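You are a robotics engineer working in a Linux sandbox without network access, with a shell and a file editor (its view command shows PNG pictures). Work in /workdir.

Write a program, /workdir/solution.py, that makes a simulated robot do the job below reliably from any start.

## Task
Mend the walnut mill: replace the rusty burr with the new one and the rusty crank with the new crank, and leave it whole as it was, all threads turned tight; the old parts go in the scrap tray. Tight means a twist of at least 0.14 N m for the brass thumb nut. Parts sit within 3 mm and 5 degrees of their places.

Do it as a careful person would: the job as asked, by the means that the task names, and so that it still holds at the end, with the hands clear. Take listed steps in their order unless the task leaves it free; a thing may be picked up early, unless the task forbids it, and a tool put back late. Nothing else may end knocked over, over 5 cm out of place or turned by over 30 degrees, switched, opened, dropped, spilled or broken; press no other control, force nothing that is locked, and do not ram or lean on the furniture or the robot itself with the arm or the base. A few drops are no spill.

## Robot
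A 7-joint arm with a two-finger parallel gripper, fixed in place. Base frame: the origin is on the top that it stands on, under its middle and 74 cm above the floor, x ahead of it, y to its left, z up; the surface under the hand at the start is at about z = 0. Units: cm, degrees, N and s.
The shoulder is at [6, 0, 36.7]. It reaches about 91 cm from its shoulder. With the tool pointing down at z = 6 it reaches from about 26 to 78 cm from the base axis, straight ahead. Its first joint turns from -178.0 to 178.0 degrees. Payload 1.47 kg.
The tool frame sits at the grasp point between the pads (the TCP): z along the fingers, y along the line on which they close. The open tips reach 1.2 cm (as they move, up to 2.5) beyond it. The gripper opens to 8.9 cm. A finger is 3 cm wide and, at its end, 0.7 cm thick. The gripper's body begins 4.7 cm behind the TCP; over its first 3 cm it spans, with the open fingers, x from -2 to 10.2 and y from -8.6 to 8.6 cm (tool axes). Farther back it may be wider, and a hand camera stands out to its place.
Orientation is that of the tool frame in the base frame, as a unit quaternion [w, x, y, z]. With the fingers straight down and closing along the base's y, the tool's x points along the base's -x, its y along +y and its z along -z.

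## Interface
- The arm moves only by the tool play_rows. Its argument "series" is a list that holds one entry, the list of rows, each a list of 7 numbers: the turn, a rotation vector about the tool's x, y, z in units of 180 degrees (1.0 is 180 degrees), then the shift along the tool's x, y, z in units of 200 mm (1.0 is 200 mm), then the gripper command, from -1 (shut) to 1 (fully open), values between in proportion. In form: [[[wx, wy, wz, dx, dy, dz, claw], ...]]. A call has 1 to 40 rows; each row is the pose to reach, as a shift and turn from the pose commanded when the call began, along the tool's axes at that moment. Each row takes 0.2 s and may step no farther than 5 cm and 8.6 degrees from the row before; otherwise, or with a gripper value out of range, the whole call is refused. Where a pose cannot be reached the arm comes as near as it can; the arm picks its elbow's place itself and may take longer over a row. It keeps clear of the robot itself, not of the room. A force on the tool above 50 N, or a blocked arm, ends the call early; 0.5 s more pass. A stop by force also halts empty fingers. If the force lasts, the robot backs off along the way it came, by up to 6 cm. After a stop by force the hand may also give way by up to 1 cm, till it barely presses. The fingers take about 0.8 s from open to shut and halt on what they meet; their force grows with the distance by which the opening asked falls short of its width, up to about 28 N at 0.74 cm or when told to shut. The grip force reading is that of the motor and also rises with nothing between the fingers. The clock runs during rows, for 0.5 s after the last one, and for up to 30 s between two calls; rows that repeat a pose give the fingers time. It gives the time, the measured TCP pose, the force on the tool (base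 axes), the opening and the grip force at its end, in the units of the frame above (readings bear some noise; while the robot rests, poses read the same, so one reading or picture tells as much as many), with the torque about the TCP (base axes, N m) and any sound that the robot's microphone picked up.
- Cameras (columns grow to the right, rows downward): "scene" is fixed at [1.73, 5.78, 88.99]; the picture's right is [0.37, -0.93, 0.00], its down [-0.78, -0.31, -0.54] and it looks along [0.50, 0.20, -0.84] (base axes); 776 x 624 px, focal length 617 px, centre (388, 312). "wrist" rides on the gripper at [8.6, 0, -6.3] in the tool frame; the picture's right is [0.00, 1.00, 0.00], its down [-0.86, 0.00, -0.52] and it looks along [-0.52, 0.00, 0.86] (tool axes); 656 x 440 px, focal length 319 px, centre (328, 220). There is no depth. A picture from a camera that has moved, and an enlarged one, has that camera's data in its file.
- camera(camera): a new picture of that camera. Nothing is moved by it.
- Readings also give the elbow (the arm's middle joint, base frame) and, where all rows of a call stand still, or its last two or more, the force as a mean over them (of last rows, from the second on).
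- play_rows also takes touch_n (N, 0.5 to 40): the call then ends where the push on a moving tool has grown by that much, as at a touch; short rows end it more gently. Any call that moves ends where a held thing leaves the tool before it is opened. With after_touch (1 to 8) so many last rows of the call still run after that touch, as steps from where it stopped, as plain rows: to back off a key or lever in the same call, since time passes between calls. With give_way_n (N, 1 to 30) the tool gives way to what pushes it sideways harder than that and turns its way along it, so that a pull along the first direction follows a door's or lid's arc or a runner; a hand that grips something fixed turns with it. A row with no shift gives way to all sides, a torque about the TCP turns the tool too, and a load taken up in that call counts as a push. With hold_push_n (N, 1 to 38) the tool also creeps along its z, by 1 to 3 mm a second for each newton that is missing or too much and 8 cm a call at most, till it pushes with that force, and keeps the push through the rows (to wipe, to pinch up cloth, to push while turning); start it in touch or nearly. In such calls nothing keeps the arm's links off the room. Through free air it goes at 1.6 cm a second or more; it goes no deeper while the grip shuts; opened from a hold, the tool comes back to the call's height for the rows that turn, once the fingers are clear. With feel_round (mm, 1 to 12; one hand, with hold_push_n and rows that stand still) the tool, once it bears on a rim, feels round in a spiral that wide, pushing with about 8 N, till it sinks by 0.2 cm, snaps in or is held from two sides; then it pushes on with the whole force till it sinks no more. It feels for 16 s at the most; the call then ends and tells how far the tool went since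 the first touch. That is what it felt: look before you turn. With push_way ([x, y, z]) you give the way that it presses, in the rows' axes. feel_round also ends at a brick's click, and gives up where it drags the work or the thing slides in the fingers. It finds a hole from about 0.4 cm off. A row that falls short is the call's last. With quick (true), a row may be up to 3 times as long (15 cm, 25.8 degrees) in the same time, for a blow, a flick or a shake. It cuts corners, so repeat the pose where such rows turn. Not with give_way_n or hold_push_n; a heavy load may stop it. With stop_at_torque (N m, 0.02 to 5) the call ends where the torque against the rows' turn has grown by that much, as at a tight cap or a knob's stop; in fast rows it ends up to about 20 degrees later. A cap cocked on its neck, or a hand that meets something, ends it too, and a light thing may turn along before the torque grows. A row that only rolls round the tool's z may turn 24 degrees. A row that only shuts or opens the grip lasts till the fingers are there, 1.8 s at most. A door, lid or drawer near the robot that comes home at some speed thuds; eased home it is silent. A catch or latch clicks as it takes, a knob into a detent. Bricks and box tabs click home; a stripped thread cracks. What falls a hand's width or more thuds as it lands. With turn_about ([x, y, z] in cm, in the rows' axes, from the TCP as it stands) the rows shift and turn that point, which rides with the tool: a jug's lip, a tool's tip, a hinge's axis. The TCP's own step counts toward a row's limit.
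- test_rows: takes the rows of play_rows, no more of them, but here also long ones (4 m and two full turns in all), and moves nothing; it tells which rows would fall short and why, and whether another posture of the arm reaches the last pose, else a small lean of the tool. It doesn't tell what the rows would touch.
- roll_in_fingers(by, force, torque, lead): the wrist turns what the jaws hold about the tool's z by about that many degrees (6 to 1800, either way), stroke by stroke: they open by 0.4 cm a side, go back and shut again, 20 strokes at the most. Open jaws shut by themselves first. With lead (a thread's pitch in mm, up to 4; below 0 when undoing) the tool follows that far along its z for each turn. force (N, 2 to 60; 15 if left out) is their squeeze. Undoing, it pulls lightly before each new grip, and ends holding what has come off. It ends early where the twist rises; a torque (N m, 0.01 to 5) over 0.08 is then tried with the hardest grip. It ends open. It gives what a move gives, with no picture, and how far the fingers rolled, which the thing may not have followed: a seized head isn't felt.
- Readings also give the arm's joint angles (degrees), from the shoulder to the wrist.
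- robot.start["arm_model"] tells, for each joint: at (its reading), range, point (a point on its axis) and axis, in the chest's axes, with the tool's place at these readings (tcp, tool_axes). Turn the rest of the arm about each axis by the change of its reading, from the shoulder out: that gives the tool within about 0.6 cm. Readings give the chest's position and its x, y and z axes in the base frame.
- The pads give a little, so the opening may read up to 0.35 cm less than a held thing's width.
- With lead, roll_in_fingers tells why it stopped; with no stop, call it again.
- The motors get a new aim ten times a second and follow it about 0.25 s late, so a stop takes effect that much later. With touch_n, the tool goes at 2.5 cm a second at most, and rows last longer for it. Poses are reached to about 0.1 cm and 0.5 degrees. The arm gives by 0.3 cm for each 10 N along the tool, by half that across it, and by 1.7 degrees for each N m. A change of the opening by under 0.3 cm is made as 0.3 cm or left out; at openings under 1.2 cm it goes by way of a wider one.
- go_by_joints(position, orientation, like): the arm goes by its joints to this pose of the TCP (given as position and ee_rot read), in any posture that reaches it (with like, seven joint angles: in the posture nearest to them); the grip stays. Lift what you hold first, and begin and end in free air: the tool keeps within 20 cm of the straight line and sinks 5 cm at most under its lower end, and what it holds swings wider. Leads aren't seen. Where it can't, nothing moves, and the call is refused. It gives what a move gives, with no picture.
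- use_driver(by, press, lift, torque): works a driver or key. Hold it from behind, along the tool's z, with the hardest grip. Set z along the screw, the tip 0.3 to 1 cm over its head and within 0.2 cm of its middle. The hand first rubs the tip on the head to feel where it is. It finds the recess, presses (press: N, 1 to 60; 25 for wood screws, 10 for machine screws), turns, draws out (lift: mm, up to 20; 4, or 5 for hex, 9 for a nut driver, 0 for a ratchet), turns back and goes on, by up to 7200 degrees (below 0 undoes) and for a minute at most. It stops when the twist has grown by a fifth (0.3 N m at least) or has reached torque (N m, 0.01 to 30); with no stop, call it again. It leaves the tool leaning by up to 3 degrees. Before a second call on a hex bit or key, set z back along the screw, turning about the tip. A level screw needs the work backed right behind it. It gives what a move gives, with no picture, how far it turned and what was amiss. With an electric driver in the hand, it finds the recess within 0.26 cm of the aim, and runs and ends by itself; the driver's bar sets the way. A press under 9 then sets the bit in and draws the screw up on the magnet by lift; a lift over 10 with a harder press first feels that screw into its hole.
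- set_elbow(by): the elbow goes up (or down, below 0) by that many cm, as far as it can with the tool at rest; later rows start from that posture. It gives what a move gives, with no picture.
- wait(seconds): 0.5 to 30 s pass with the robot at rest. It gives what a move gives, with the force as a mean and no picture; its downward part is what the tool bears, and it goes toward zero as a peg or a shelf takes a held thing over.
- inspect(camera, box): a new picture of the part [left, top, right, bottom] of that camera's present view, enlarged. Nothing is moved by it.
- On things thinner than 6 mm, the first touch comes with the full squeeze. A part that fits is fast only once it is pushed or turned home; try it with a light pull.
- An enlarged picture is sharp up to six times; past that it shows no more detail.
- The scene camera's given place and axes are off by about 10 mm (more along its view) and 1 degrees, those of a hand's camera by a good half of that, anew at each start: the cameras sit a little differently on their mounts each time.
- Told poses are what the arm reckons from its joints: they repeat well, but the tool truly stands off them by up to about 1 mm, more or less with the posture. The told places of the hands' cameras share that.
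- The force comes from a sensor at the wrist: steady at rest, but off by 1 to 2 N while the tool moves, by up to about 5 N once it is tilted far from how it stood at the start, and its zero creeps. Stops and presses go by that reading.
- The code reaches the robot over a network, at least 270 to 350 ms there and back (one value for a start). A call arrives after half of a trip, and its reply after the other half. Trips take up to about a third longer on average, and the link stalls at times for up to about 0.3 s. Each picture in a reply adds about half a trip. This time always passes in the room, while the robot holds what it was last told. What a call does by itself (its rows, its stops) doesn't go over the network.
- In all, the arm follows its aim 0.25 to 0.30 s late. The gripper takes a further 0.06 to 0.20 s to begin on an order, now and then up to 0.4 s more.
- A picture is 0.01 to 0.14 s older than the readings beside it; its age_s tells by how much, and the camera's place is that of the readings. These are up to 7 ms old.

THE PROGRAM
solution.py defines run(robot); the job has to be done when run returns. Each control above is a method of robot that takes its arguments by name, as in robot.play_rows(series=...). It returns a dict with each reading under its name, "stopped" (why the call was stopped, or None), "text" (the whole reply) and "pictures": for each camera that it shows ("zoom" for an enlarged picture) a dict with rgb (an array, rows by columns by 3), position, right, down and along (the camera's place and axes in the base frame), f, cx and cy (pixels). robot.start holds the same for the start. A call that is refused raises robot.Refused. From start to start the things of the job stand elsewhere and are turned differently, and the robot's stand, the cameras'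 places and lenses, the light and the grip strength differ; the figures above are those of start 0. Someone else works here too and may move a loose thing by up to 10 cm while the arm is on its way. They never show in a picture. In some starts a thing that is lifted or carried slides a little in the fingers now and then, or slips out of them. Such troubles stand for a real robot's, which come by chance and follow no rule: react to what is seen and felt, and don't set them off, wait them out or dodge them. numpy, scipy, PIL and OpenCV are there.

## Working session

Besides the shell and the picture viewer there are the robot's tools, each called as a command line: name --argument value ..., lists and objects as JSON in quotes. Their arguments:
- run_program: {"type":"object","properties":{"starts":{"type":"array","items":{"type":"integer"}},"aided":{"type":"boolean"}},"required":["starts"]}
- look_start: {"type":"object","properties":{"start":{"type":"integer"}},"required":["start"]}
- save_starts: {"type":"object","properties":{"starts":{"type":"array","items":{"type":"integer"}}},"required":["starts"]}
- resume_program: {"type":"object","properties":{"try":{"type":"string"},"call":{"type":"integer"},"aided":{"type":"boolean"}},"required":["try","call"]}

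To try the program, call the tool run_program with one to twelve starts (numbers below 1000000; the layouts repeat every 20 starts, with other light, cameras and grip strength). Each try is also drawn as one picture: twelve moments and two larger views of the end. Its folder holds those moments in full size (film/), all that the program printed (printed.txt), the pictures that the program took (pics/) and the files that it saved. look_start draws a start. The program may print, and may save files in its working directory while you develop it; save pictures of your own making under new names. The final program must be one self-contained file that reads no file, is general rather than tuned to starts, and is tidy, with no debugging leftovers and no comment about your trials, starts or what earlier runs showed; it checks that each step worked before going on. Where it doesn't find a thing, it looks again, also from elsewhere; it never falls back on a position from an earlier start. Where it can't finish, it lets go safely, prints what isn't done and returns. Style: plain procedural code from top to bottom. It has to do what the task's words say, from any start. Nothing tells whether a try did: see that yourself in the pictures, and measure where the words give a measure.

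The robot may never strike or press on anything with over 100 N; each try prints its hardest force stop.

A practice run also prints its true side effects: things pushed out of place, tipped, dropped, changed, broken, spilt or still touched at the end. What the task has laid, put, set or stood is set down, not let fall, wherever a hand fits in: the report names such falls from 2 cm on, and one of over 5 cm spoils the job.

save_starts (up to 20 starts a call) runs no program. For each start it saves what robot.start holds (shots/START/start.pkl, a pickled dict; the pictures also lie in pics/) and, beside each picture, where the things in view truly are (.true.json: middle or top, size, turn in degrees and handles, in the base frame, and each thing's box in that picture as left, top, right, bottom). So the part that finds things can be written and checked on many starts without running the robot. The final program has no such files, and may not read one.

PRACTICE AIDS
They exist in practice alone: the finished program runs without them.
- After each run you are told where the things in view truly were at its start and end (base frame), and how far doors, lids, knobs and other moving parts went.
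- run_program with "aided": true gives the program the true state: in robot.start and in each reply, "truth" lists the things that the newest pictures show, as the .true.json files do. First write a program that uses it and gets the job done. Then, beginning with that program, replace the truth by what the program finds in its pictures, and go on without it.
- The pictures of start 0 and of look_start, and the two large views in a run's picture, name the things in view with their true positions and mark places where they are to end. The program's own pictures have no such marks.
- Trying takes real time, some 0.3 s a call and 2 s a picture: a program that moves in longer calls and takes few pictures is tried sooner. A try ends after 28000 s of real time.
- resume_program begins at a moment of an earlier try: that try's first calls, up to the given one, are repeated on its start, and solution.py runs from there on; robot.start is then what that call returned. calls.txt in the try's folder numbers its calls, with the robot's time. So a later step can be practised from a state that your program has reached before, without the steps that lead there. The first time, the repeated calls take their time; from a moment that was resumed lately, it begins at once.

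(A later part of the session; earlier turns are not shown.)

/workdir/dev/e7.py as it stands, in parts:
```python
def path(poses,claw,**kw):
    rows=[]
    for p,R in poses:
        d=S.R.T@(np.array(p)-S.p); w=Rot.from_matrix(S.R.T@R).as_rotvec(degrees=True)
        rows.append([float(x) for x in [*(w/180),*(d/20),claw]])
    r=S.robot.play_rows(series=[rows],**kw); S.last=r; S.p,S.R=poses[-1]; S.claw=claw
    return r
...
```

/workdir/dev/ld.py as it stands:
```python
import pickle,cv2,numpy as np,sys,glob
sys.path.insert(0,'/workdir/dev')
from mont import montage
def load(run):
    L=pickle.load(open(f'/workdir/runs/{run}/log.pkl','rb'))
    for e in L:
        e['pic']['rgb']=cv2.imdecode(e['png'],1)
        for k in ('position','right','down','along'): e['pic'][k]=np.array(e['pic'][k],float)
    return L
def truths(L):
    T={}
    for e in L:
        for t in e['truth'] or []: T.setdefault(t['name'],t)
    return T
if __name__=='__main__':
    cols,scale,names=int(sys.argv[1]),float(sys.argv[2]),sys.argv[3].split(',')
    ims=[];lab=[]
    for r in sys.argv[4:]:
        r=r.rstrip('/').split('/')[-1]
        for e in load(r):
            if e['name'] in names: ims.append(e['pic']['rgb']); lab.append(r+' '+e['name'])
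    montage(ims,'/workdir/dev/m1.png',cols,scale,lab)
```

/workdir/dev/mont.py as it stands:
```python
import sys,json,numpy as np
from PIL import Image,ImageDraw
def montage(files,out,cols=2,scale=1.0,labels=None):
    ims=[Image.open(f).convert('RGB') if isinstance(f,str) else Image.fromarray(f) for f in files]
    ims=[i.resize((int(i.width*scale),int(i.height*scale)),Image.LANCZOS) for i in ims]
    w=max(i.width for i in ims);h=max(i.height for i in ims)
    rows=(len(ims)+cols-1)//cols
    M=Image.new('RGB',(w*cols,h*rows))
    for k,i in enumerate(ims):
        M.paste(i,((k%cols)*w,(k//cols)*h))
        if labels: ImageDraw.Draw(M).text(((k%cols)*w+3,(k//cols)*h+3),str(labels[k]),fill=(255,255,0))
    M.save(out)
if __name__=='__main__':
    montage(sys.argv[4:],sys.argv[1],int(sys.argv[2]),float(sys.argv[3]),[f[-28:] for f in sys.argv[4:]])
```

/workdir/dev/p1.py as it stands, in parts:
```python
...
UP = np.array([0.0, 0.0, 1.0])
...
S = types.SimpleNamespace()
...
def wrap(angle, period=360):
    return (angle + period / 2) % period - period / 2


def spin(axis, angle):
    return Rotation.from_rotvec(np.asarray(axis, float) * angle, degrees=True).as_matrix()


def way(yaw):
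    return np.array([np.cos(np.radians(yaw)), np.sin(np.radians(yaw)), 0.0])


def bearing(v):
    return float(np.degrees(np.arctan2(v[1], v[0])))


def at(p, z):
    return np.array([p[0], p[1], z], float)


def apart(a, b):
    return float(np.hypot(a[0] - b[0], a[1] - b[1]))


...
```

run_program --starts '[10,11,12,13,14,15,16,17,18,19]' --aided true

```text
start 10: the program ran to its end; ended at 60 s after 43 calls; force stops 0; side effects: none; picture: runs/043_start10/film.png
truly, at the start (base frame, cm): new burr middle [25.5, 28.1, 4.4], turned 120.0 degrees; enamel hopper middle [40.3, 16.3, 9.8], turned -135.0 degrees; new crank middle [31.1, -1.5, 2.3], turned -172.0 degrees; brass thumb nut middle [40.3, 16.3, 15.3], turned -135.0 degrees; rusty burr middle [40.3, 16.3, 9.9], turned -135.0 degrees; rusty crank middle [37.4, 13.3, 15.5], turned -135.0 degrees; scrap top [58.0, 36.8, 0.4], turned -135.0 degrees; leaflet middle [62.0, -10.8, 13.3], turned -132.0 degrees
truly, at the end (base frame, cm): new burr middle [25.5, 28.1, 4.4], turned 120.0 degrees; enamel hopper middle [40.3, 16.3, 9.8], turned -135.0 degrees; new crank middle [31.1, -1.5, 2.3], turned -172.0 degrees; brass thumb nut middle [40.3, 16.3, 15.3], turned -135.0 degrees; rusty burr middle [40.3, 16.3, 9.9], turned -135.0 degrees; rusty crank middle [37.4, 13.3, 15.5], turned -135.0 degrees; scrap top [58.0, 36.8, 0.4], turned -135.0 degrees; leaflet middle [62.0, -10.8, 13.3], turned -132.0 degrees

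start 11: the program ran to its end; ended at 64 s after 43 calls; force stops 0; side effects: none; picture: runs/043_start11/film.png
truly, at the start (base frame, cm): new burr middle [52.6, 11.1, 4.4], turned 114.0 degrees; enamel hopper middle [43.8, 19.8, 9.8], turned -135.0 degrees; new crank middle [22.4, 10.0, 2.3], turned 105.0 degrees; brass thumb nut middle [43.8, 19.8, 15.3], turned -135.0 degrees; rusty burr middle [43.8, 19.8, 9.9], turned -135.0 degrees; rusty crank middle [40.9, 16.9, 15.5], turned -135.0 degrees; scrap top [61.5, 40.3, 0.4], turned -135.0 degrees; leaflet middle [64.9, -0.4, 13.3], turned -138.0 degrees; clay flower pot middle [31.1, -45.3, 4.9], turned -135.0 degrees
truly, at the end (base frame, cm): new burr middle [52.6, 11.1, 4.4], turned 114.0 degrees; enamel hopper middle [43.8, 19.8, 9.8], turned -135.0 degrees; new crank middle [22.4, 10.0, 2.3], turned 105.0 degrees; brass thumb nut middle [43.8, 19.8, 15.3], turned -135.0 degrees; rusty burr middle [43.8, 19.8, 9.9], turned -135.0 degrees; rusty crank middle [40.9, 16.9, 15.5], turned -135.0 degrees; scrap top [61.5, 40.3, 0.4], turned -135.0 degrees

start 12: the program ran to its end; ended at 62 s after 43 calls; force stops 0; side effects: none; picture: runs/043_start12/film.png
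truly, at the start (base frame, cm): new burr middle [40.7, 1.2, 4.4], turned 120.0 degrees; enamel hopper middle [47.4, 16.3, 9.8], turned -135.0 degrees; new crank middle [30.1, 22.9, 2.3], turned -36.0 degrees; brass thumb nut middle [47.4, 16.3, 15.3], turned -135.0 degrees; rusty burr middle [47.4, 16.3, 9.9], turned -135.0 degrees; rusty crank middle [44.5, 13.3, 15.5], turned -135.0 degrees; scrap top [65.1, 36.8, 0.4], turned -135.0 degrees; leaflet middle [70.5, -7.2, 13.3], turned -129.0 degrees
truly, at the end (base frame, cm): new burr middle [40.7, 1.2, 4.4], turned 120.0 degrees; enamel hopper middle [47.4, 16.3, 9.8], turned -135.0 degrees; new crank middle [30.1, 22.9, 2.3], turned -36.0 degrees; brass thumb nut middle [47.4, 16.3, 15.3], turned -135.0 degrees; rusty burr middle [47.4, 16.3, 9.9], turned -135.0 degrees; rusty crank middle [44.5, 13.3, 15.5], turned -135.0 degrees

start 13: the program ran to its end; ended at 62 s after 43 calls; force stops 0; side effects: none; picture: runs/043_start13/film.png
truly, at the start (base frame, cm): new burr middle [26.5, 3.2, 4.4], turned 119.0 degrees; enamel hopper middle [50.9, 26.9, 9.8], turned -135.0 degrees; new crank middle [48.3, 3.1, 2.3], turned -143.0 degrees; brass thumb nut middle [50.9, 26.9, 15.3], turned -135.0 degrees; rusty burr middle [50.9, 26.9, 9.9], turned -135.0 degrees; rusty crank middle [48.0, 24.0, 15.5], turned -135.0 degrees; scrap top [68.6, 47.4, 0.4], turned -135.0 degrees; leaflet middle [68.3, -1.8, 13.3], turned -129.0 degrees
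truly, at the end (base frame, cm): new burr middle [26.5, 3.2, 4.4], turned 119.0 degrees; enamel hopper middle [50.9, 26.9, 9.8], turned -135.0 degrees; new crank middle [48.3, 3.1, 2.3], turned -143.0 degrees; brass thumb nut middle [50.9, 26.9, 15.3], turned -135.0 degrees; rusty burr middle [50.9, 26.9, 9.9], turned -135.0 degrees; rusty crank middle [48.0, 24.0, 15.5], turned -135.0 degrees; scrap top [68.6, 47.4, 0.4], turned -135.0 degrees; leaflet middle [68.3, -1.8, 13.3], turned -129.0 degrees

start 14: the program ran to its end; ended at 56 s after 43 calls; force stops 0; side effects: none; picture: runs/043_start14/film.png
truly, at the start (base frame, cm): new burr middle [51.8, 9.5, 4.4], turned -16.0 degrees; enamel hopper middle [47.4, 23.3, 9.8], turned -135.0 degrees; new crank middle [34.1, 6.5, 2.3], turned 81.0 degrees; brass thumb nut middle [47.4, 23.3, 15.3], turned -135.0 degrees; rusty burr middle [47.4, 23.3, 9.9], turned -135.0 degrees; rusty crank middle [44.5, 20.4, 15.5], turned -135.0 degrees; scrap top [65.1, 43.8, 0.4], turned -135.0 degrees; scrap tray middle [65.1, 43.8, 1.4], turned -135.0 degrees
truly, at the end (base frame, cm): new burr middle [51.8, 9.5, 4.4], turned -16.0 degrees; enamel hopper middle [47.4, 23.3, 9.8], turned -135.0 degrees; new crank middle [34.1, 6.5, 2.3], turned 81.0 degrees; brass thumb nut middle [47.4, 23.3, 15.3], turned -135.0 degrees; rusty burr middle [47.4, 23.3, 9.9], turned -135.0 degrees; rusty crank middle [44.5, 20.4, 15.5], turned -135.0 degrees; scrap top [65.1, 43.8, 0.4], turned -135.0 degrees; leaflet middle [58.7, -7.2, 13.3], turned -137.0 degrees

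start 15: the program ran to its end; ended at 61 s after 43 calls; force stops 0; side effects: none; picture: runs/043_start15/film.png
truly, at the start (base frame, cm): new burr middle [45.2, 10.0, 4.4], turned 116.0 degrees; enamel hopper middle [43.8, 26.9, 9.8], turned -135.0 degrees; new crank middle [32.6, 18.7, 2.3], turned -41.0 degrees; brass thumb nut middle [43.8, 26.9, 15.3], turned -135.0 degrees; rusty burr middle [43.8, 26.9, 9.9], turned -135.0 degrees; rusty crank middle [40.9, 24.0, 15.5], turned -135.0 degrees; scrap top [61.5, 47.4, 0.4], turned -135.0 degrees
truly, at the end (base frame, cm): new burr middle [45.2, 10.0, 4.4], turned 116.0 degrees; enamel hopper middle [43.8, 26.9, 9.8], turned -135.0 degrees; new crank middle [32.6, 18.7, 2.3], turned -41.0 degrees; brass thumb nut middle [43.8, 26.9, 15.3], turned -135.0 degrees; rusty burr middle [43.8, 26.9, 9.9], turned -135.0 degrees; rusty crank middle [40.9, 24.0, 15.5], turned -135.0 degrees; scrap top [61.5, 47.4, 0.4], turned -135.0 degrees

start 16: the program ran to its end; ended at 58 s after 43 calls; force stops 0; side effects: none; picture: runs/043_start16/film.png
truly, at the start (base frame, cm): new burr middle [74.6, 16.1, 4.4], turned 176.0 degrees; enamel hopper middle [50.0, 27.0, 9.8], turned 0.0 degrees; new crank middle [38.7, 25.9, 2.3], turned -106.0 degrees; brass thumb nut middle [50.0, 27.0, 15.3], turned 0.0 degrees; rusty burr middle [50.0, 27.0, 9.9], turned 0.0 degrees; rusty crank middle [54.1, 27.0, 15.5], turned 0.0 degrees; scrap top [23.0, 25.0, 0.4], turned 0.0 degrees; scrap tray middle [23.0, 25.0, 1.4], turned 0.0 degrees
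truly, at the end (base frame, cm): new burr middle [74.6, 16.1, 4.4], turned 176.0 degrees; enamel hopper middle [50.0, 27.0, 9.8], turned 0.0 degrees; new crank middle [38.7, 25.9, 2.3], turned -106.0 degrees; brass thumb nut middle [50.0, 27.0, 15.3], turned 0.0 degrees; rusty burr middle [50.0, 27.0, 9.9], turned 0.0 degrees; rusty crank middle [54.1, 27.0, 15.5], turned 0.0 degrees; scrap top [23.0, 25.0, 0.4], turned 0.0 degrees; scrap tray middle [23.0, 25.0, 1.4], turned 0.0 degrees; leaflet middle [51.9, 57.3, 13.3], turned 1.0 degrees

start 17: the program ran to its end; ended at 64 s after 43 calls; force stops 0; side effects: none; picture: runs/043_start17/film.png
truly, at the start (base frame, cm): new burr middle [66.4, -15.7, 4.4], turned -163.0 degrees; enamel hopper middle [55.0, -12.0, 9.8], turned 180.0 degrees; new crank middle [30.6, -1.5, 2.3], turned 45.0 degrees; brass thumb nut middle [55.0, -12.0, 15.3], turned -180.0 degrees; rusty burr middle [55.0, -12.0, 9.9], turned 180.0 degrees; rusty crank middle [50.9, -12.0, 15.5], turned -180.0 degrees; scrap top [82.0, -10.0, 0.4], turned 180.0 degrees
truly, at the end (base frame, cm): new burr middle [66.4, -15.7, 4.4], turned -163.0 degrees; enamel hopper middle [55.0, -12.0, 9.8], turned 180.0 degrees; new crank middle [30.6, -1.5, 2.3], turned 45.0 degrees; brass thumb nut middle [55.0, -12.0, 15.3], turned -180.0 degrees; rusty burr middle [55.0, -12.0, 9.9], turned 180.0 degrees; rusty crank middle [50.9, -12.0, 15.5], turned -180.0 degrees; scrap top [82.0, -10.0, 0.4], turned 180.0 degrees; leaflet middle [48.2, -31.3, 13.3], turned -180.0 degrees

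start 18: the program ran to its end; ended at 61 s after 43 calls; force stops 0; side effects: none; picture: runs/043_start18/film.png
truly, at the start (base frame, cm): new burr middle [38.7, 13.8, 4.4], turned 80.0 degrees; enamel hopper middle [47.4, 30.4, 9.8], turned -135.0 degrees; new crank middle [25.3, 35.9, 2.3], turned -69.0 degrees; brass thumb nut middle [47.4, 30.4, 15.3], turned -135.0 degrees; rusty burr middle [47.4, 30.4, 9.9], turned -135.0 degrees; rusty crank middle [44.5, 27.5, 15.5], turned -135.0 degrees; scrap top [65.1, 50.9, 0.4], turned -135.0 degrees; leaflet middle [59.5, 0.3, 13.3], turned -119.0 degrees
truly, at the end (base frame, cm): new burr middle [38.7, 13.8, 4.4], turned 80.0 degrees; enamel hopper middle [47.4, 30.4, 9.8], turned -135.0 degrees; new crank middle [25.3, 35.9, 2.3], turned -69.0 degrees; brass thumb nut middle [47.4, 30.4, 15.3], turned -135.0 degrees; rusty burr middle [47.4, 30.4, 9.9], turned -135.0 degrees; rusty crank middle [44.5, 27.5, 15.5], turned -135.0 degrees; scrap top [65.1, 50.9, 0.4], turned -135.0 degrees

start 19: the program ran to its end; ended at 60 s after 43 calls; force stops 0; side effects: none; picture: runs/043_start19/film.png
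truly, at the start (base frame, cm): new burr middle [33.8, 38.2, 4.4], turned 51.0 degrees; enamel hopper middle [47.4, 23.3, 9.8], turned -135.0 degrees; new crank middle [56.7, 16.4, 2.3], turned -151.0 degrees; brass thumb nut middle [47.4, 23.3, 15.3], turned -135.0 degrees; rusty burr middle [47.4, 23.3, 9.9], turned -135.0 degrees; rusty crank middle [44.5, 20.4, 15.5], turned -135.0 degrees; scrap top [65.1, 43.8, 0.4], turned -135.0 degrees; leaflet middle [75.8, 6.5, 13.3], turned -128.0 degrees
truly, at the end (base frame, cm): new burr middle [33.8, 38.2, 4.4], turned 51.0 degrees; enamel hopper middle [47.4, 23.3, 9.8], turned -135.0 degrees; new crank middle [56.7, 16.4, 2.3], turned -151.0 degrees; brass thumb nut middle [47.4, 23.3, 15.3], turned -135.0 degrees; rusty burr middle [47.4, 23.3, 9.9], turned -135.0 degrees; rusty crank middle [44.5, 20.4, 15.5], turned -135.0 degrees; scrap top [65.1, 43.8, 0.4], turned -135.0 degrees; leaflet middle [75.8, 6.5, 13.3], turned -128.0 degrees; scrap tray middle [65.1, 43.8, 1.4], turned -135.0 degrees
```

```bash
cd /workdir && python3 dev/ld.py 3 0.6 "row" 042_start7 043_start17 && du -sh runs && df -h . | tail -1
```

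```text
1.1G	runs
/dev/vda        252G  2.5G   79G   4% /
```

View /workdir/dev/m1.png

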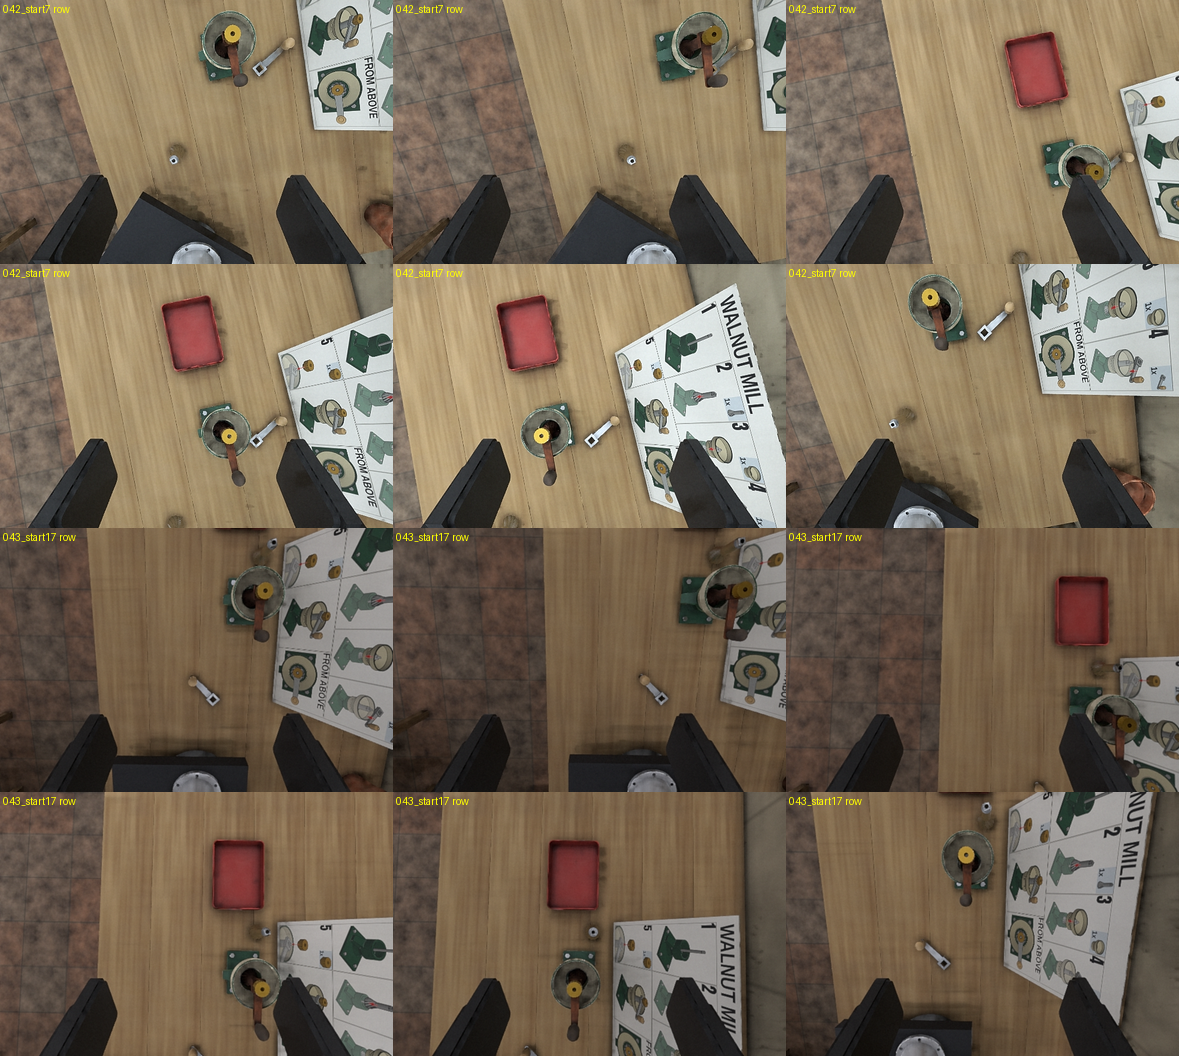

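```bash
cd /workdir && cat > dev/data.py <<'EOF'
import sys; sys.path.insert(0,'/workdir/dev')
from ld import *
np.set_printoptions(precision=2,suppress=True,linewidth=170)
def runname(k): return ('042' if k<10 else '043')+'_start%d'%k
def proj(pic,P):
    d=np.array(P,float)-pic['position']; z=d@pic['along']
    return np.stack([pic['cx']+pic['f']*(d@pic['right'])/z,pic['cy']+pic['f']*(d@pic['down'])/z],-1)
EOF
cat > dev/t1.py <<'EOF'
from data import *
for k in range(20):
    L=load(runname(k)); T=truths(L)
    if k==0: print(T['new crank'],T['new burr'])
    def col(e,P,r=2):
        u=proj(e['pic'],P).astype(int); im=e['pic']['rgb'][max(0,u[1]-r):u[1]+r+1,max(0,u[0]-r):u[0]+r+1].reshape(-1,3).astype(float)+4
        c=np.median(im,0); return '%3d %5.2f %5.2f'%(c[1],np.log(c[0]/c[1]),np.log(c[2]/c[1]))
    e=[e for e in L if e['name']=='new crank'][0]
    im=e['pic']['rgb'].reshape(-1,3).astype(float)+4; c=np.median(im,0)
    C=np.array(T['new crank']['centre']); y=np.radians(T['new crank']['yaw']); w=np.array([np.cos(y),np.sin(y),0])
    s='%2d wood %3d %5.2f %5.2f'%(k,c[1],np.log(c[0]/c[1]),np.log(c[2]/c[1]))
    s+=' |arm '+col(e,[C[0],C[1],.6])+' |knob '+col(e,np.array([C[0],C[1],4.4])+4.35*w,5)
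    e=[e for e in L if e['name']=='nut'][0]; N=np.array(T['brass thumb nut']['centre']); y=np.radians(T['rusty crank']['yaw']); w=np.array([np.cos(y),np.sin(y),0])
    s+=' |nut '+col(e,[N[0]+1,N[1],16.3],4)+' |rust '+col(e,np.array([N[0],N[1],13.9])+3.8*w,4)
    e=[e for e in L if e['name']=='row'][3]
    s+=' |tray '+col(e,T['scrap']['top']) if k!=16 else ''
    print(s)
EOF
cd dev && python3 t1.py
```

```text
{'name': 'new crank', 'centre': [26.6, 6.7, 2.3], 'size': [10.9, 2.8, 4.5], 'yaw': 126.0, 'tilt': 0, 'foot_top_z': [0.0, 4.5]} {'name': 'new burr', 'centre': [46.4, 11.4, 4.4], 'size': [4.4, 4.2, 8.7], 'yaw': -16.0, 'tilt': 0, 'foot_top_z': [0.0, 8.7]}
 0 wood 134  0.21 -0.31 |arm 206 -0.01  0.04 |knob 178  0.17 -0.26 |nut 149  0.23 -0.88 |rust  63  0.51 -0.29 |tray  69  0.78 -0.01
 1 wood 130  0.20 -0.37 |arm 192 -0.01 -0.01 |knob 118  0.21 -0.35 |nut 123  0.14 -0.33 |rust  64  0.54 -0.37 |tray  69  0.80 -0.08
 2 wood 118  0.13 -0.24 |arm 181 -0.09  0.12 |knob  89  0.14 -0.24 |nut  34 -0.19 -0.23 |rust  77  0.00 -0.05 |tray  72  0.73  0.08
 3 wood 159  0.14 -0.23 |arm 232 -0.07  0.08 |knob 208  0.11 -0.20 |nut 166  0.17 -0.81 |rust  75  0.43 -0.21 |tray  88  0.73  0.04
 4 wood 146  0.18 -0.28 |arm 240 -0.05  0.06 |knob 182  0.15 -0.26 |nut 122  0.19 -0.46 |rust  74  0.43 -0.24 |tray  84  0.76  0.01
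 5 wood 150  0.16 -0.27 |arm 227 -0.05  0.06 |knob 177  0.13 -0.20 |nut 178  0.19 -0.84 |rust  86  0.47 -0.25 |tray  88  0.75  0.00
 6 wood 160  0.18 -0.30 |arm 240 -0.03  0.05 |knob 217  0.15 -0.23 |nut 173  0.21 -0.86 |rust  80  0.49 -0.25 |tray  88  0.76  0.00
 7 wood 141  0.14 -0.29 |arm 225 -0.06  0.05 |knob 188  0.11 -0.23 |nut 167  0.17 -0.86 |rust  82  0.45 -0.25 |tray  86  0.72  0.01
 8 wood 133  0.16 -0.27 |arm 212 -0.06  0.08 |knob 162  0.13 -0.24 |nut 135  0.09 -0.20 |rust  81  0.43 -0.22 |tray  83  0.75  0.01
 9 wood 143  0.27 -0.37 |arm 220  0.06  0.00 |knob 161  0.24 -0.32 |nut 142  0.30 -0.95 |rust  68  0.54 -0.33 |tray  79  0.86 -0.08
10 wood 132  0.17 -0.34 |arm 200 -0.05  0.02 |knob 169  0.13 -0.27 |nut 165  0.19 -0.89 |rust  78  0.46 -0.30 |tray  72  0.75 -0.01
11 wood 130  0.18 -0.29 |arm 198 -0.04  0.07 |knob 179  0.13 -0.21 |nut 168  0.19 -0.85 |rust  88  0.46 -0.26 |tray  77  0.76  0.00
12 wood 158  0.18 -0.29 |arm 229 -0.02  0.04 |knob 200  0.16 -0.24 |nut 160  0.22 -0.87 |rust  91  0.49 -0.28 |tray  95  0.76 -0.01
13 wood 160  0.10 -0.30 |arm 239 -0.10  0.03 |knob 175  0.09 -0.28 |nut 166  0.13 -0.88 |rust  83  0.39 -0.28 |tray  95  0.69 -0.02
14 wood 139  0.15 -0.30 |arm 216 -0.05  0.04 |knob 177  0.13 -0.24 |nut 163  0.19 -0.86 |rust  86  0.45 -0.26 |tray  83  0.75  0.00
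15 wood 162  0.11 -0.26 |arm 241 -0.09  0.07 |knob 208  0.09 -0.18 |nut 184  0.14 -0.82 |rust 129 -0.02 -0.09 |tray  96  0.66  0.02
16 wood 124  0.22 -0.29 |arm 210 -0.03  0.03 |knob 176  0.15 -0.26 |nut 180  0.21 -0.90 |rust  88  0.44 -0.29
17 wood 107  0.20 -0.30 |arm 167 -0.02  0.05 |knob 134  0.16 -0.25 |nut 130  0.22 -0.88 |rust  56  0.47 -0.26 |tray  63  0.82 -0.02
18 wood 164  0.15 -0.28 |arm 237 -0.05  0.07 |knob 215  0.13 -0.21 |nut  85  0.28 -0.57 |rust  73  0.45 -0.23 |tray  81  0.76  0.00
19 wood 116  0.14 -0.24 |arm 176 -0.08  0.10 |knob 139  0.12 -0.23 |nut 130  0.16 -0.82 |rust  65  0.42 -0.22 |tray  74  0.73  0.04
```

```bash
cd /workdir && python3 dev/ld.py 8 0.27 "nut" 042_start1 042_start2 042_start8 043_start18 043_start17
```

```text
(no output)
```

View /workdir/dev/m1.png

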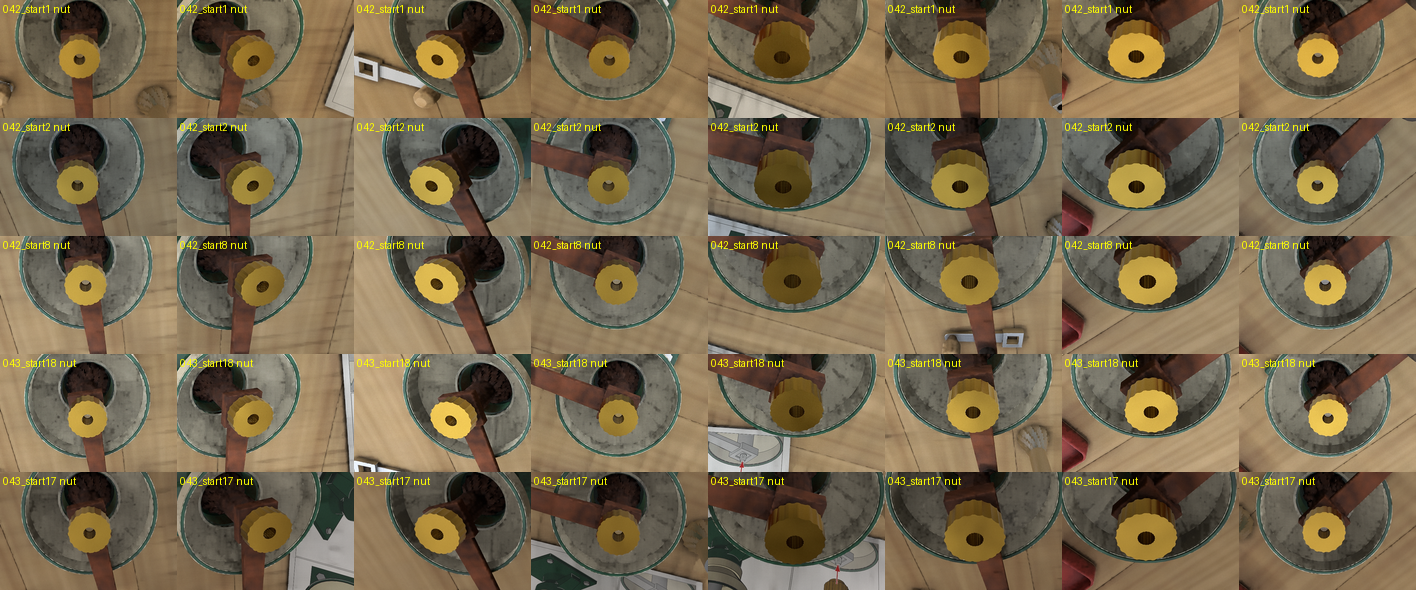

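```bash
cd /workdir && cat > dev/p2.py <<'EOF'


# ---------------------------------------------------------------- pictures

def view_of(picture, on_hand=True):
    image = np.log(cv2.GaussianBlur(np.asarray(picture["rgb"], np.float32), (0, 0), 0.7) + 6)
    return types.SimpleNamespace(
        image=image, on_hand=on_hand, origin=np.array(picture["position"], float), f=picture["f"],
        axes=np.array([picture["right"], picture["down"], picture["along"]], float).T,
        centre=np.array([picture["cx"], picture["cy"]], float) - 0.5)


def lens(view, mount=None):
    """The camera's place and axes, with the measured error of its mount taken out."""
    mount = (S.mount if mount is None else mount) * view.on_hand
    return view.origin + view.axes @ mount[:3], view.axes @ spin(mount[3:], 1)


def project(view, points, mount=None):
    origin, axes = lens(view, mount)
    d = (points - origin) @ axes
    return view.centre + view.f * d[..., :2] / np.maximum(d[..., 2:], 0.1)


def sample(image, pixels):
    flat = pixels.reshape(-1, 2).astype(np.float32)
    rows = np.resize(flat, (len(flat) // 1024 + 1, 1024, 2))
    values = cv2.remap(image, rows, None, cv2.INTER_LINEAR, borderMode=cv2.BORDER_CONSTANT)
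    return values.reshape(-1, *image.shape[2:])[:len(flat)].reshape(*pixels.shape[:-1], *image.shape[2:])


def ramp(x, low, high):
    return np.clip((x - low) / (high - low), 0, 1).astype(np.float32)


def tints(view):
    """Brightness, redness and blueness on a log scale."""
    r, g, b = np.moveaxis(view.image, -1, 0)
    return np.stack([g, r - g, b - g])


def measure_wood(views):
    """The bench is the commonest warm colour; every other colour is judged against it."""
    t = np.hstack([tints(v)[:, ::4, ::4].reshape(3, -1) for v in views])
    t = t[:, t[1] - t[2] > 0.2]
    t = t[:, t[0] > np.median(t[0]) - 0.1]
    S.wood = np.median(t, axis=1).astype(np.float32)


def stuff(view, kind):
    """How much each pixel looks like the material, from 0 to 1."""
    light, red, blue = tints(view) - S.wood[:, None, None]
    if kind == "brass":
        return ramp(-blue, 0.15, 0.35) * ramp(-abs(red - 0.03), -0.25, -0.15)
    if kind == "steel":
        return ramp(blue - red, 0.12, 0.4) * ramp(light, -0.7, -0.3) * ramp(red, -0.45, -0.35)
    if kind == "rust":
        return ramp(red, 0.08, 0.2) * ramp(-red, -0.55, -0.42) * ramp(-light, 0.15, 0.35)
    if kind == "red":
        return ramp(red, 0.33, 0.45) * ramp(blue, 0.05, 0.15)
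    if kind == "enamel":
        return ramp(blue - red, 0.1, 0.2) * ramp(-light, -0.25, -0.05)
    return ramp(-abs(red), -0.09, -0.05) * ramp(-abs(blue), -0.13, -0.08) * ramp(light, -0.9, -0.6)


# ---------------------------------------------------------------- finding things

def box(x, y, length, width):
    return (abs(x) < length / 2) & (abs(y) < width / 2)


def crank_shape(x, y):
    body = box(x, y, 2.8, 2.8) | box(x - 4.0, y, 5.4, 1.6)
    round_it = box(x, y, 4.6, 4.6) | box(x - 4.0, y, 5.4, 3.6)
    hole = box(x, y, 1.4, 1.4)
    return [(body & ~box(x, y, 1.6, 1.6), 1), (round_it & ~body, -0.8), (hole, -0.3)]


def ring_shape(inner, outer, clear):
    def shape(x, y):
        r = np.hypot(x, y)
        return [((r >= inner) & (r < outer), 1), ((r > outer + 0.4) & (r < clear), -0.8), (r < inner - 0.1, -0.3)]
    return shape


def tray_shape(x, y):
    return [(box(x, y, 19, 14), 1), (box(x, y, 23, 18) & ~box(x, y, 19.5, 14.5), -0.7)]


def match(views, kind, shape, size, centre, span, cell, yaws=(0,)):
    """Scores a flat shape at every spot within span of centre and every yaw, over the best two views."""
    half, pad = int(span / cell), int(size / cell)
    x, y = np.meshgrid(*[np.arange(-half - pad, half + pad + 1) * cell] * 2, indexing="ij")
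    spots = centre + np.stack([x, y, 0 * x], -1)
    maps = [sample(stuff(v, kind), project(v, spots)) for v in views]
    x, y = x[half:-half, half:-half], y[half:-half, half:-half]
    scores = []
    for yaw in yaws:
        c, s, _ = way(yaw)
        kernel = sum(weight * part / max(part.sum(), 1) for part, weight in shape(c * x + s * y, c * y - s * x))
        each = np.sort([cv2.matchTemplate(m, kernel.astype(np.float32), cv2.TM_CCORR) for m in maps], axis=0)
        scores.append(each[-2:].mean(0))
    return np.array(scores), spots[pad:-pad, pad:-pad]


def peaks(scores, spots, yaws=(0,), count=3):
    """The best few (score, place, yaw), each at least 4 cm from the others."""
    best, found = scores.max(0), []
    for _ in range(count):
        i = np.unravel_index(best.argmax(), best.shape)
        found.append((float(best[i]), spots[i], float(yaws[scores[:, i[0], i[1]].argmax()])))
        best[np.linalg.norm(spots - spots[i], axis=-1) < 4] = -1
    return found


def find_nut_on_mill(views, centre):
    nut, spots = match(views, "brass", ring_shape(0.5, 1.45, 2.8), 3, at(centre, NUT_TOP), 45, 0.3)
    bowl, _ = match(views, "enamel", ring_shape(3.2, 5.2, 7.5), 8, at(centre, 12), 45, 0.3)
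    return peaks(np.minimum(nut, 1.5 * bowl), spots)


def find_nut(views, centre, span, cell=0.3):
    return peaks(*match(views, "brass", ring_shape(0.5, 1.45, 2.8), 3, centre, span, cell))


def find_burr(views, centre, span, cell=0.2):
    return peaks(*match(views, "steel", ring_shape(0.5, 1.05, 2.2), 2.4, at(centre, 8.3), span, cell))


def find_crank(views, centre, span, cell=0.35, kind="steel"):
    yaws = np.arange(0, 360, 6)
    return peaks(*match(views, kind, crank_shape, 7.5, centre, span, cell, yaws), yaws)


def find_tray(views, centre, span):
    yaws = np.arange(0, 180, 3)
    return peaks(*match(views, "red", tray_shape, 15, at(centre, 2.0), span, 0.5, yaws), yaws)


# ---------------------------------------------------------------- fitting edges

def circle(radius, z, count=40):
    normals = np.array([way(a) for a in np.arange(count) * 360 / count])
    return np.hstack([normals * radius + z * UP, normals])


def line(a, b, z, count=10):
    a, b = at(a, z), at(b, z)
    normal = np.cross(b - a, UP) / np.linalg.norm(b - a)
    return np.array([[*(a + (b - a) * t), *normal] for t in np.linspace(0.1, 0.9, count)])


def square(side, z):
    corners = [way(a) * side / np.sqrt(2) for a in range(45, 406, 90)]
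    return np.vstack([line(a, b, z) for a, b in zip(corners, corners[1:])])


def crank_edges(hole=True):
    arm = [line([1.8, y], [6.0, y], -0.5, 14) for y in (-0.8, 0.8)]
    return np.vstack([square(2.8, 0), square(1.58, 0), *arm] if hole else arm)


def fit_edges(views, edges, p, R, slack, reach=(0.25, 0.12, 0.07)):
    """Moves a model's edges onto those in the views.

    slack is how far the pose may be off: three shifts and three turns along the model's own axes.
    Gives the pose and the share of the edge points that found an edge.
    """
    slack = np.array(slack, float)

    def posed(x):
        return p + R @ (x[:3] * slack[:3]), R @ spin(x[3:] * slack[3:], 1)

    def misses(x):
        q, Q = posed(x)
        points = q + edges[:, :3] @ Q.T
        return np.concatenate([((project(v, points) - hit) * normal).sum(1) * weight for v, hit, normal, weight in seen])

    x = np.zeros(6)
    for width in reach:
        q, Q = posed(x)
        points, normals = q + edges[:, :3] @ Q.T, edges[:, 3:] @ Q.T
        tangents = np.cross(Q[:, 2], normals)
        seen = []
        for v in views:
            here = project(v, points)
            along = project(v, points + 0.02 * tangents) - here
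            normal = along[:, ::-1] * [1, -1] / np.linalg.norm(along, axis=1, keepdims=True)
            scale = v.f / np.linalg.norm(q - lens(v)[0])
            steps = np.arange(-width - 0.04, width + 0.041, 0.01)
            pixels = here[:, None] + normal[:, None] * steps[:, None] * scale
            profile = np.mean([sample(v.image, pixels + k * along[:, None]) for k in (-2, -1, 0, 1, 2)], axis=0)
            slope = np.linalg.norm(ndimage.gaussian_filter1d(profile, 2.0, axis=1, order=1), axis=2)[:, 4:-4] * 5
            best = (slope * np.exp(-0.5 * (steps[4:-4] / width) ** 2)).argmax(1)
            within = np.all((here > 3) & (here < np.array(v.image.shape[1::-1]) - 4), axis=1)
            weight = ramp(slope[np.arange(len(best)), best], 0.03, 0.12) * within
            seen.append((v, here + normal * steps[4:-4][best, None] * scale, normal, weight / scale))
        x = optimize.least_squares(lambda x: np.r_[misses(x), x * width / 8], x, loss="cauchy", f_scale=width / 3).x
    strong = np.concatenate([s[3] > 0.3 * s[3].max() for s in seen])
    return (*posed(x), float(np.mean(strong & (abs(misses(x)) < 0.04))))


def fit_nut(view, guess, span=1.6):
    """The middle of the nut's top face, seen from above."""
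    score, p, _ = peaks(*match([view], "brass", ring_shape(0.5, 1.45, 2.4), 2.5, guess, span, 0.08), count=1)[0]
    x, y = np.meshgrid(*[np.arange(-0.8, 0.81, 0.04)] * 2)
    spots = p + np.stack([x.ravel(), y.ravel(), 0 * x.ravel()], -1)
    rim = circle(0.43, 0, 24)
    outside, inside = (sample(view.image, project(view, spots[:, None] + rim[:, :3] + k * rim[:, 3:])) for k in (0.08, -0.08))
    p = spots[np.minimum(np.linalg.norm(outside - inside, axis=2), 0.5).mean(1).argmax()]
    p, _, share = fit_edges([view], circle(0.43, 0), p, np.eye(3), [0.3, 0.3, 0.5, 0, 0, 0], (0.1, 0.07))
    return p, share * (score > 0.3)


def calibrate(views, guess):
    """Finds the hand camera's mounting error and the spindle's place from views of the nut."""
    for _ in range(2):
        fits = [(v, *fit_nut(v, guess)) for v in views]
        marks = [(v, project(v, p)) for v, p, share in fits if share > 0.5]
        if len(marks) < 6:
            return None

        def misses(x):
            nut = at(x[6:], NUT_TOP)
            off = [(project(v, nut, x[:6]) - mark) * np.linalg.norm(nut - v.origin) / v.f for v, mark in marks]
            return np.r_[np.ravel(off), x[:6] * 0.03 / 0.5]

        x = optimize.least_squares(misses, np.r_[S.mount, guess[:2]]).x
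        x = optimize.least_squares(misses, x, loss="soft_l1", f_scale=0.05).x
        S.mount, guess = x[:6], at(x[6:], NUT_TOP)
    S.dbg = misses(x)[:-6], [f[2] for f in fits]
    return guess if np.median(abs(misses(x))) < 0.08 else None
EOF
cat > dev/off.py <<'EOF'
from data import *
import time
NUT_TOP=16.3
exec(open('/workdir/dev/p1.py').read()); exec(open('/workdir/dev/p2.py').read())
def setup(k):
    L=load(runname(k)); T=truths(L)
    for e in L: e['v']=view_of(e['pic'],e['name']!='scene')
    S.mount=np.zeros(6)
    rows=[e['v'] for e in L if e['name']=='row']
    measure_wood(rows)
    return L,T,rows
def V(L,*names): return [e['v'] for e in L if e['name'] in names]
EOF
cat > dev/t1.py <<'EOF'
from off import *
M={}
for k in range(20):
    L,T,rows=setup(k); t0=time.time()
    c=np.mean([v.origin for v in rows],0)
    P=find_nut_on_mill(rows,c); N=at(T['brass thumb nut']['centre'],16.3); t1=time.time()
    g=calibrate(V(L,'nut'),P[0][1]); M[k]=(S.mount,g)
    print(k,S.wood,np.array([p[0] for p in P]),(P[0][1]-N)[:2],'cal',None if g is None else (g-N)[:2],S.mount,'rms %.3f'%np.sqrt(np.mean(S.dbg[0]**2)),'%.2f'%min(S.dbg[1]),'%.1f %.1f'%(t1-t0,time.time()-t1))
pickle.dump(M,open('mounts.pkl','wb'))
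EOF
cd dev && python3 t1.py
```

```text
0 [ 4.77  0.2  -0.3 ] [0.79 0.11 0.11] [-0.17 -0.02] cal [-0.03 -0.05] [-0.11 -0.37 -0.18 -0.34  0.42  0.32] rms 0.011 1.00 0.1 0.3
1 [ 4.81  0.21 -0.36] [0.7  0.12 0.08] [-0.28  0.63] cal [ 0.02 -0.  ] [ 0.72  0.09 -0.48  0.07 -0.03 -0.18] rms 0.006 1.00 0.1 0.4
2 [ 4.83  0.12 -0.22] [0.78 0.1  0.09] [-0.97  0.5 ] cal [-0.06  0.02] [ 0.57 -0.5  -0.27  0.07  0.47  0.03] rms 0.010 1.00 0.2 0.5
3 [ 5.01  0.14 -0.24] [0.8  0.09 0.08] [-0.15 -0.54] cal [-0.02  0.07] [ 0.03 -0.3   0.08  0.28 -0.05  0.01] rms 0.011 1.00 0.1 0.4
4 [ 5.01  0.17 -0.28] [0.78 0.13 0.09] [-0.57  0.22] cal [ 0.06 -0.05] [ 0.18 -0.34 -0.39  0.04  0.42 -0.32] rms 0.011 0.97 0.2 0.5
5 [ 5.04  0.15 -0.26] [0.76 0.11 0.08] [-0.32  0.13] cal [-0.04  0.  ] [ 0.28 -0.08 -0.17  0.01  0.14  0.46] rms 0.011 1.00 0.2 0.5
6 [ 5.    0.18 -0.29] [0.65 0.11 0.1 ] [-0.24 -0.18] cal [-0.02 -0.08] [-0.2  -0.2  -1.14 -0.23  0.13  0.38] rms 0.013 1.00 0.1 0.3
7 [ 5.01  0.13 -0.28] [0.89 0.14 0.09] [0.16 0.09] cal [ 0.01 -0.1 ] [-0.05  0.2   0.64 -0.18  0.11 -0.03] rms 0.012 1.00 0.1 0.4
8 [ 4.93  0.15 -0.26] [0.81 0.15 0.14] [0.46 0.4 ] cal [-0.06  0.01] [ 0.08  0.74  0.14  0.09  0.42 -0.35] rms 0.007 1.00 0.2 0.5
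9 [ 4.91  0.27 -0.35] [0.7  0.08 0.07] [-0.55 -0.  ] cal [ 0.06 -0.12] [ 0.14  0.1  -1.08  0.03 -0.13  0.1 ] rms 0.008 1.00 0.2 0.4
10 [ 4.9   0.16 -0.32] [0.72 0.11 0.1 ] [-0.68  0.06] cal [-0.01 -0.09] [-0.2  -0.02 -0.83  0.18  0.39  0.07] rms 0.009 1.00 0.2 0.6
11 [ 4.95  0.16 -0.28] [0.88 0.12 0.1 ] [ 0.16 -0.04] cal [0.05 0.01] [-0.37  0.18  0.25  0.07  0.44  0.1 ] rms 0.012 1.00 0.1 0.4
12 [ 4.99  0.18 -0.3 ] [0.82 0.1  0.09] [ 0.43 -0.4 ] cal [-0.11  0.05] [-0.14  0.13  0.7  -0.21 -0.59 -0.46] rms 0.008 1.00 0.2 0.5
13 [ 5.08  0.1  -0.3 ] [0.79 0.11 0.1 ] [0.39 0.35] cal [0.06 0.04] [ 0.05  0.4   0.41 -0.12  0.19  0.13] rms 0.019 1.00 0.2 0.5
14 [ 4.98  0.15 -0.29] [0.78 0.14 0.12] [0.39 0.16] cal [0.04 0.07] [-0.19  0.48 -0.39 -0.19  0.14  0.09] rms 0.012 1.00 0.1 0.3
15 [ 5.14  0.11 -0.24] [0.67 0.1  0.07] [ 0.39 -0.54] cal [ 0.06 -0.02] [-0.25  0.2  -1.46 -0.26 -1.28  0.02] rms 0.009 0.97 0.1 0.4
16 [ 4.97  0.18 -0.32] [0.72 0.08 0.08] [-0.54 -0.3 ] cal [-0.07  0.05] [-0.23  0.17 -0.62  0.25  0.27 -0.17] rms 0.013 1.00 0.1 0.4
17 [ 4.63  0.2  -0.29] [0.78 0.13 0.11] [-0.17  0.03] cal [ 0.07 -0.1 ] [ 0.09 -0.44  0.44 -0.37  0.02  0.24] rms 0.013 1.00 0.2 0.4
18 [ 4.96  0.16 -0.27] [0.62 0.1  0.09] [-0.43  0.79] cal [-0.03  0.02] [-0.01  0.01 -1.67  0.41  0.14  0.26] rms 0.014 1.00 0.1 0.3
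19 [ 4.85  0.13 -0.24] [0.77 0.09 0.08] [0.24 0.01] cal [-0.08  0.01] [ 0.11  0.14 -0.15 -0.49 -0.41  0.02] rms 0.009 1.00 0.1 0.3
```

```bash
cd /workdir && cat >> dev/p2.py <<'EOF'


def crank_direction(views, nut):
    """The yaw of the rusty crank on the mill."""
    yaws = np.arange(0, 360, 2)
    arm = np.array([[r, y, 0] for r in np.arange(2.4, 6.6, 0.3) for y in (-0.6, 0, 0.6)])
    spots = at(nut, SHOULDER_TOP + 0.6) + np.array([arm @ spin(UP, yaw).T for yaw in yaws])
    score = np.mean([sample(stuff(v, "rust"), project(v, spots)).mean(1) for v in views], axis=0)
    R = spin(UP, yaws[ndimage.gaussian_filter1d(score, 1.5, mode="wrap").argmax()])
    _, R, share = fit_edges(views, crank_edges(hole=False), at(nut, SHOULDER_TOP + 1.1), R, [0, 0.05, 0, 0, 0, 10])
    return bearing(R[:, 0]), min(share, 2 * score.max())


def burr_edges():
    return np.vstack([circle(0.475, 0), square(1.4, 0), circle(1.1, -0.9)])


def fit_burr(views, guess, span=1.2):
    """The middle of the burr's top face and the yaw of its square."""
    _, p, _ = peaks(*match(views[-1:], "steel", ring_shape(0.5, 1.05, 2.0), 2.1, guess - 0.4 * UP, span, 0.06), count=1)[0]
    p, _, _ = fit_edges(views, burr_edges()[np.r_[:40, 80:120]], at(p, guess[2]), np.eye(3), [0.5, 0.5, 0.05, 0, 0, 0])
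    fits = [fit_edges(views, burr_edges(), p, spin(UP, yaw), [0.3, 0.3, 0.05, 0, 0, 20], (0.1, 0.07, 0.05))
            for yaw in range(0, 90, 15)]
    p, R, share = max(fits, key=lambda fit: fit[2])
    return p, bearing(R[:, 0]), share


def fit_crank(views, guess, yaw, span=1.2):
    """The middle of the hub's top face and the yaw of the arm."""
    yaws = yaw + np.arange(-12, 13, 2)
    _, p, yaw = peaks(*match(views[-1:], "steel", crank_shape, 7.5, guess - 0.2 * UP, span, 0.1, yaws), yaws, 1)[0]
    p, R, share = fit_edges(views, crank_edges(), at(p, guess[2]), spin(UP, yaw), [0.5, 0.5, 0.05, 0, 0, 5])
    return p, bearing(R[:, 0]), share
EOF
sed -i 's/^NUT_TOP=16.3/NUT_TOP=16.3; SHOULDER_TOP=13.3/' dev/off.py
cat > dev/t2.py <<'EOF'
from off import *
M=pickle.load(open('mounts.pkl','rb'))
for k in range(20):
    L,T,rows=setup(k); S.mount,nut=M[k]; t0=time.time()
    y,sh=crank_direction(V(L,'millfull','nut'),nut)
    s='%2d oldyaw %.1f %.2f'%(k,wrap(y-T['rusty crank']['yaw']),sh)
    P=find_tray(rows,nut,45); t=T['scrap']; s+=' |tray %s %.1f %.0f'%(np.array([p[0] for p in P[:1]]),apart(P[0][1],t['top']),wrap(P[0][2]-t['yaw'],180))
    P=find_burr(rows,nut,45); t=T['new burr']; s+=' |burr %s %.1f'%(np.array([p[0] for p in P[:2]]),apart(P[0][1],t['centre']))
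    p,y,sh=fit_burr(V(L,'new burr'),at(t['centre'],8.7)); s+=' %s %.1f %.2f'%((p-t['centre'])[:2],wrap(y-t['yaw'],90),sh)
    P=find_crank(rows,at(nut,0.8),45); t=T['new crank']; hub=t['centre']-4.05*way(t['yaw']); s+=' |crank %s %.1f %.0f'%(np.array([p[0] for p in P[:2]]),apart(P[0][1],hub),wrap(P[0][2]-t['yaw']))
    p,y,sh=fit_crank(V(L,'new crank'),at(hub,1.1),t['yaw']); s+=' %s %.1f %.2f'%((p-hub)[:2],wrap(y-t['yaw']),sh)
    print(s,'%.1f'%(time.time()-t0))
EOF
cd dev && python3 t2.py
```

```text
 0 oldyaw 0.6 0.59 |tray [0.99] 0.1 0 |burr [0.87 0.48] 0.2 [-0.05 -0.02] 2.9 0.98 |crank [0.82 0.63] 0.1 0 [-0.02 -0.07] 0.5 0.94 1.5
 1 oldyaw -0.0 0.62 |tray [0.98] 0.2 0 |burr [0.83 0.5 ] 0.1 [-0.09 -0.05] 5.4 0.97 |crank [0.73 0.58] 0.2 2 [-0.07 -0.06] 0.3 0.95 1.6
 2 oldyaw 0.9 0.62 |tray [0.99] 0.2 0 |burr [0.83 0.39] 0.2 [-0.06  0.04] 4.5 0.97 |crank [0.79 0.61] 0.0 0 [-0.11  0.01] 0.1 0.94 1.5
 3 oldyaw 0.1 0.61 |tray [0.99] 0.1 0 |burr [0.84 0.33] 0.1 [0.02 0.01] -0.6 0.97 |crank [0.76 0.69] 0.4 -3 [-0.11 -0.01] 0.1 0.94 1.5
 4 oldyaw 0.1 0.63 |tray [0.99] 0.1 0 |burr [0.83 0.36] 0.1 [ 0.08 -0.01] -2.0 1.00 |crank [0.84 0.58] 0.2 0 [-0.03 -0.07] 0.4 0.95 1.5
 5 oldyaw 0.0 0.62 |tray [0.99] 0.3 0 |burr [0.77 0.44] 0.2 [-0.05  0.08] -4.2 0.99 |crank [0.74 0.59] 0.3 1 [-0.09 -0.02] -0.5 0.99 1.5
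 6 oldyaw 0.6 0.63 |tray [0.99] 0.3 0 |burr [0.85 0.36] 0.2 [-0.09 -0.12] -4.1 0.99 |crank [0.78 0.61] 0.3 -4 [-0.2  -0.11] -0.3 0.99 1.6
 7 oldyaw 0.1 0.59 |tray [0.99] 0.2 0 |burr [0.83 0.42] 0.1 [-0.08 -0.13] 0.3 0.99 |crank [0.79 0.59] 0.3 3 [-0.14 -0.1 ] -0.1 0.94 1.5
 8 oldyaw 0.2 0.58 |tray [1.] 0.1 0 |burr [0.76 0.38] 0.2 [-0.21  0.05] -1.2 0.96 |crank [0.81 0.61] 0.1 -2 [-0.05 -0.07] 0.7 0.95 1.5
 9 oldyaw 0.1 0.62 |tray [0.99] 0.4 0 |burr [0.79 0.45] 0.1 [ 0.04 -0.04] 4.2 0.96 |crank [0.68 0.56] 0.3 -1 [-0.05 -0.06] 0.3 0.96 1.4
10 oldyaw 0.7 0.61 |tray [0.99] 0.2 0 |burr [0.88 0.37] 0.1 [ 0.   -0.09] 1.7 0.99 |crank [0.77 0.68] 0.4 -2 [-0.04 -0.05] 0.0 0.90 1.5
11 oldyaw 0.5 0.58 |tray [0.98] 0.3 0 |burr [0.85 0.39] 0.2 [-0.07  0.03] 2.0 0.99 |crank [0.8  0.57] 0.3 -3 [-0.06 -0.16] -0.1 0.98 1.9
12 oldyaw 0.2 0.55 |tray [0.99] 0.3 0 |burr [0.83 0.41] 0.3 [-0.1   0.13] -4.3 0.99 |crank [0.79 0.63] 0.3 0 [-0.14  0.09] -0.3 0.97 1.6
13 oldyaw 0.6 0.57 |tray [0.99] 0.4 0 |burr [0.78 0.47] 0.2 [0.12 0.11] -3.5 0.94 |crank [0.83 0.63] 0.1 -1 [0.14 0.1 ] -0.1 0.94 1.5
14 oldyaw 0.8 0.61 |tray [0.99] 0.2 0 |burr [0.76 0.37] 0.1 [ 0.12 -0.04] 5.5 0.97 |crank [0.68 0.6 ] 0.1 -3 [ 0.03 -0.05] 0.3 0.98 1.5
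15 oldyaw 0.6 0.61 |tray [0.99] 0.4 0 |burr [0.74 0.42] 0.2 [ 0.04 -0.02] -4.6 0.98 |crank [0.8  0.62] 0.1 -1 [-0.03  0.04] -0.6 0.97 1.5
16 oldyaw -0.1 0.57 |tray [0.99] 0.1 0 |burr [0.77 0.44] 0.2 [-0.04  0.06] 3.2 1.00 |crank [0.74 0.6 ] 0.1 -2 [-0.11 -0.01] 0.2 0.94 1.5
17 oldyaw 0.5 0.56 |tray [1.] 0.1 0 |burr [0.91 0.37] 0.2 [ 0.07 -0.11] 3.4 0.97 |crank [0.81 0.59] 0.0 -3 [ 0.1  -0.08] -0.2 0.98 1.4
18 oldyaw -0.1 0.59 |tray [0.99] 0.3 0 |burr [0.86 0.46] 0.1 [ 0.03 -0.01] -4.3 0.99 |crank [0.78 0.61] 0.2 -3 [-0.02 -0.  ] -0.4 0.93 1.4
19 oldyaw 0.2 0.59 |tray [0.99] 0.2 0 |burr [0.83 0.39] 0.1 [-0.02 -0.02] -2.3 0.97 |crank [0.76 0.56] 0.3 -5 [-0.02 -0.13] -0.4 0.94 1.5
```

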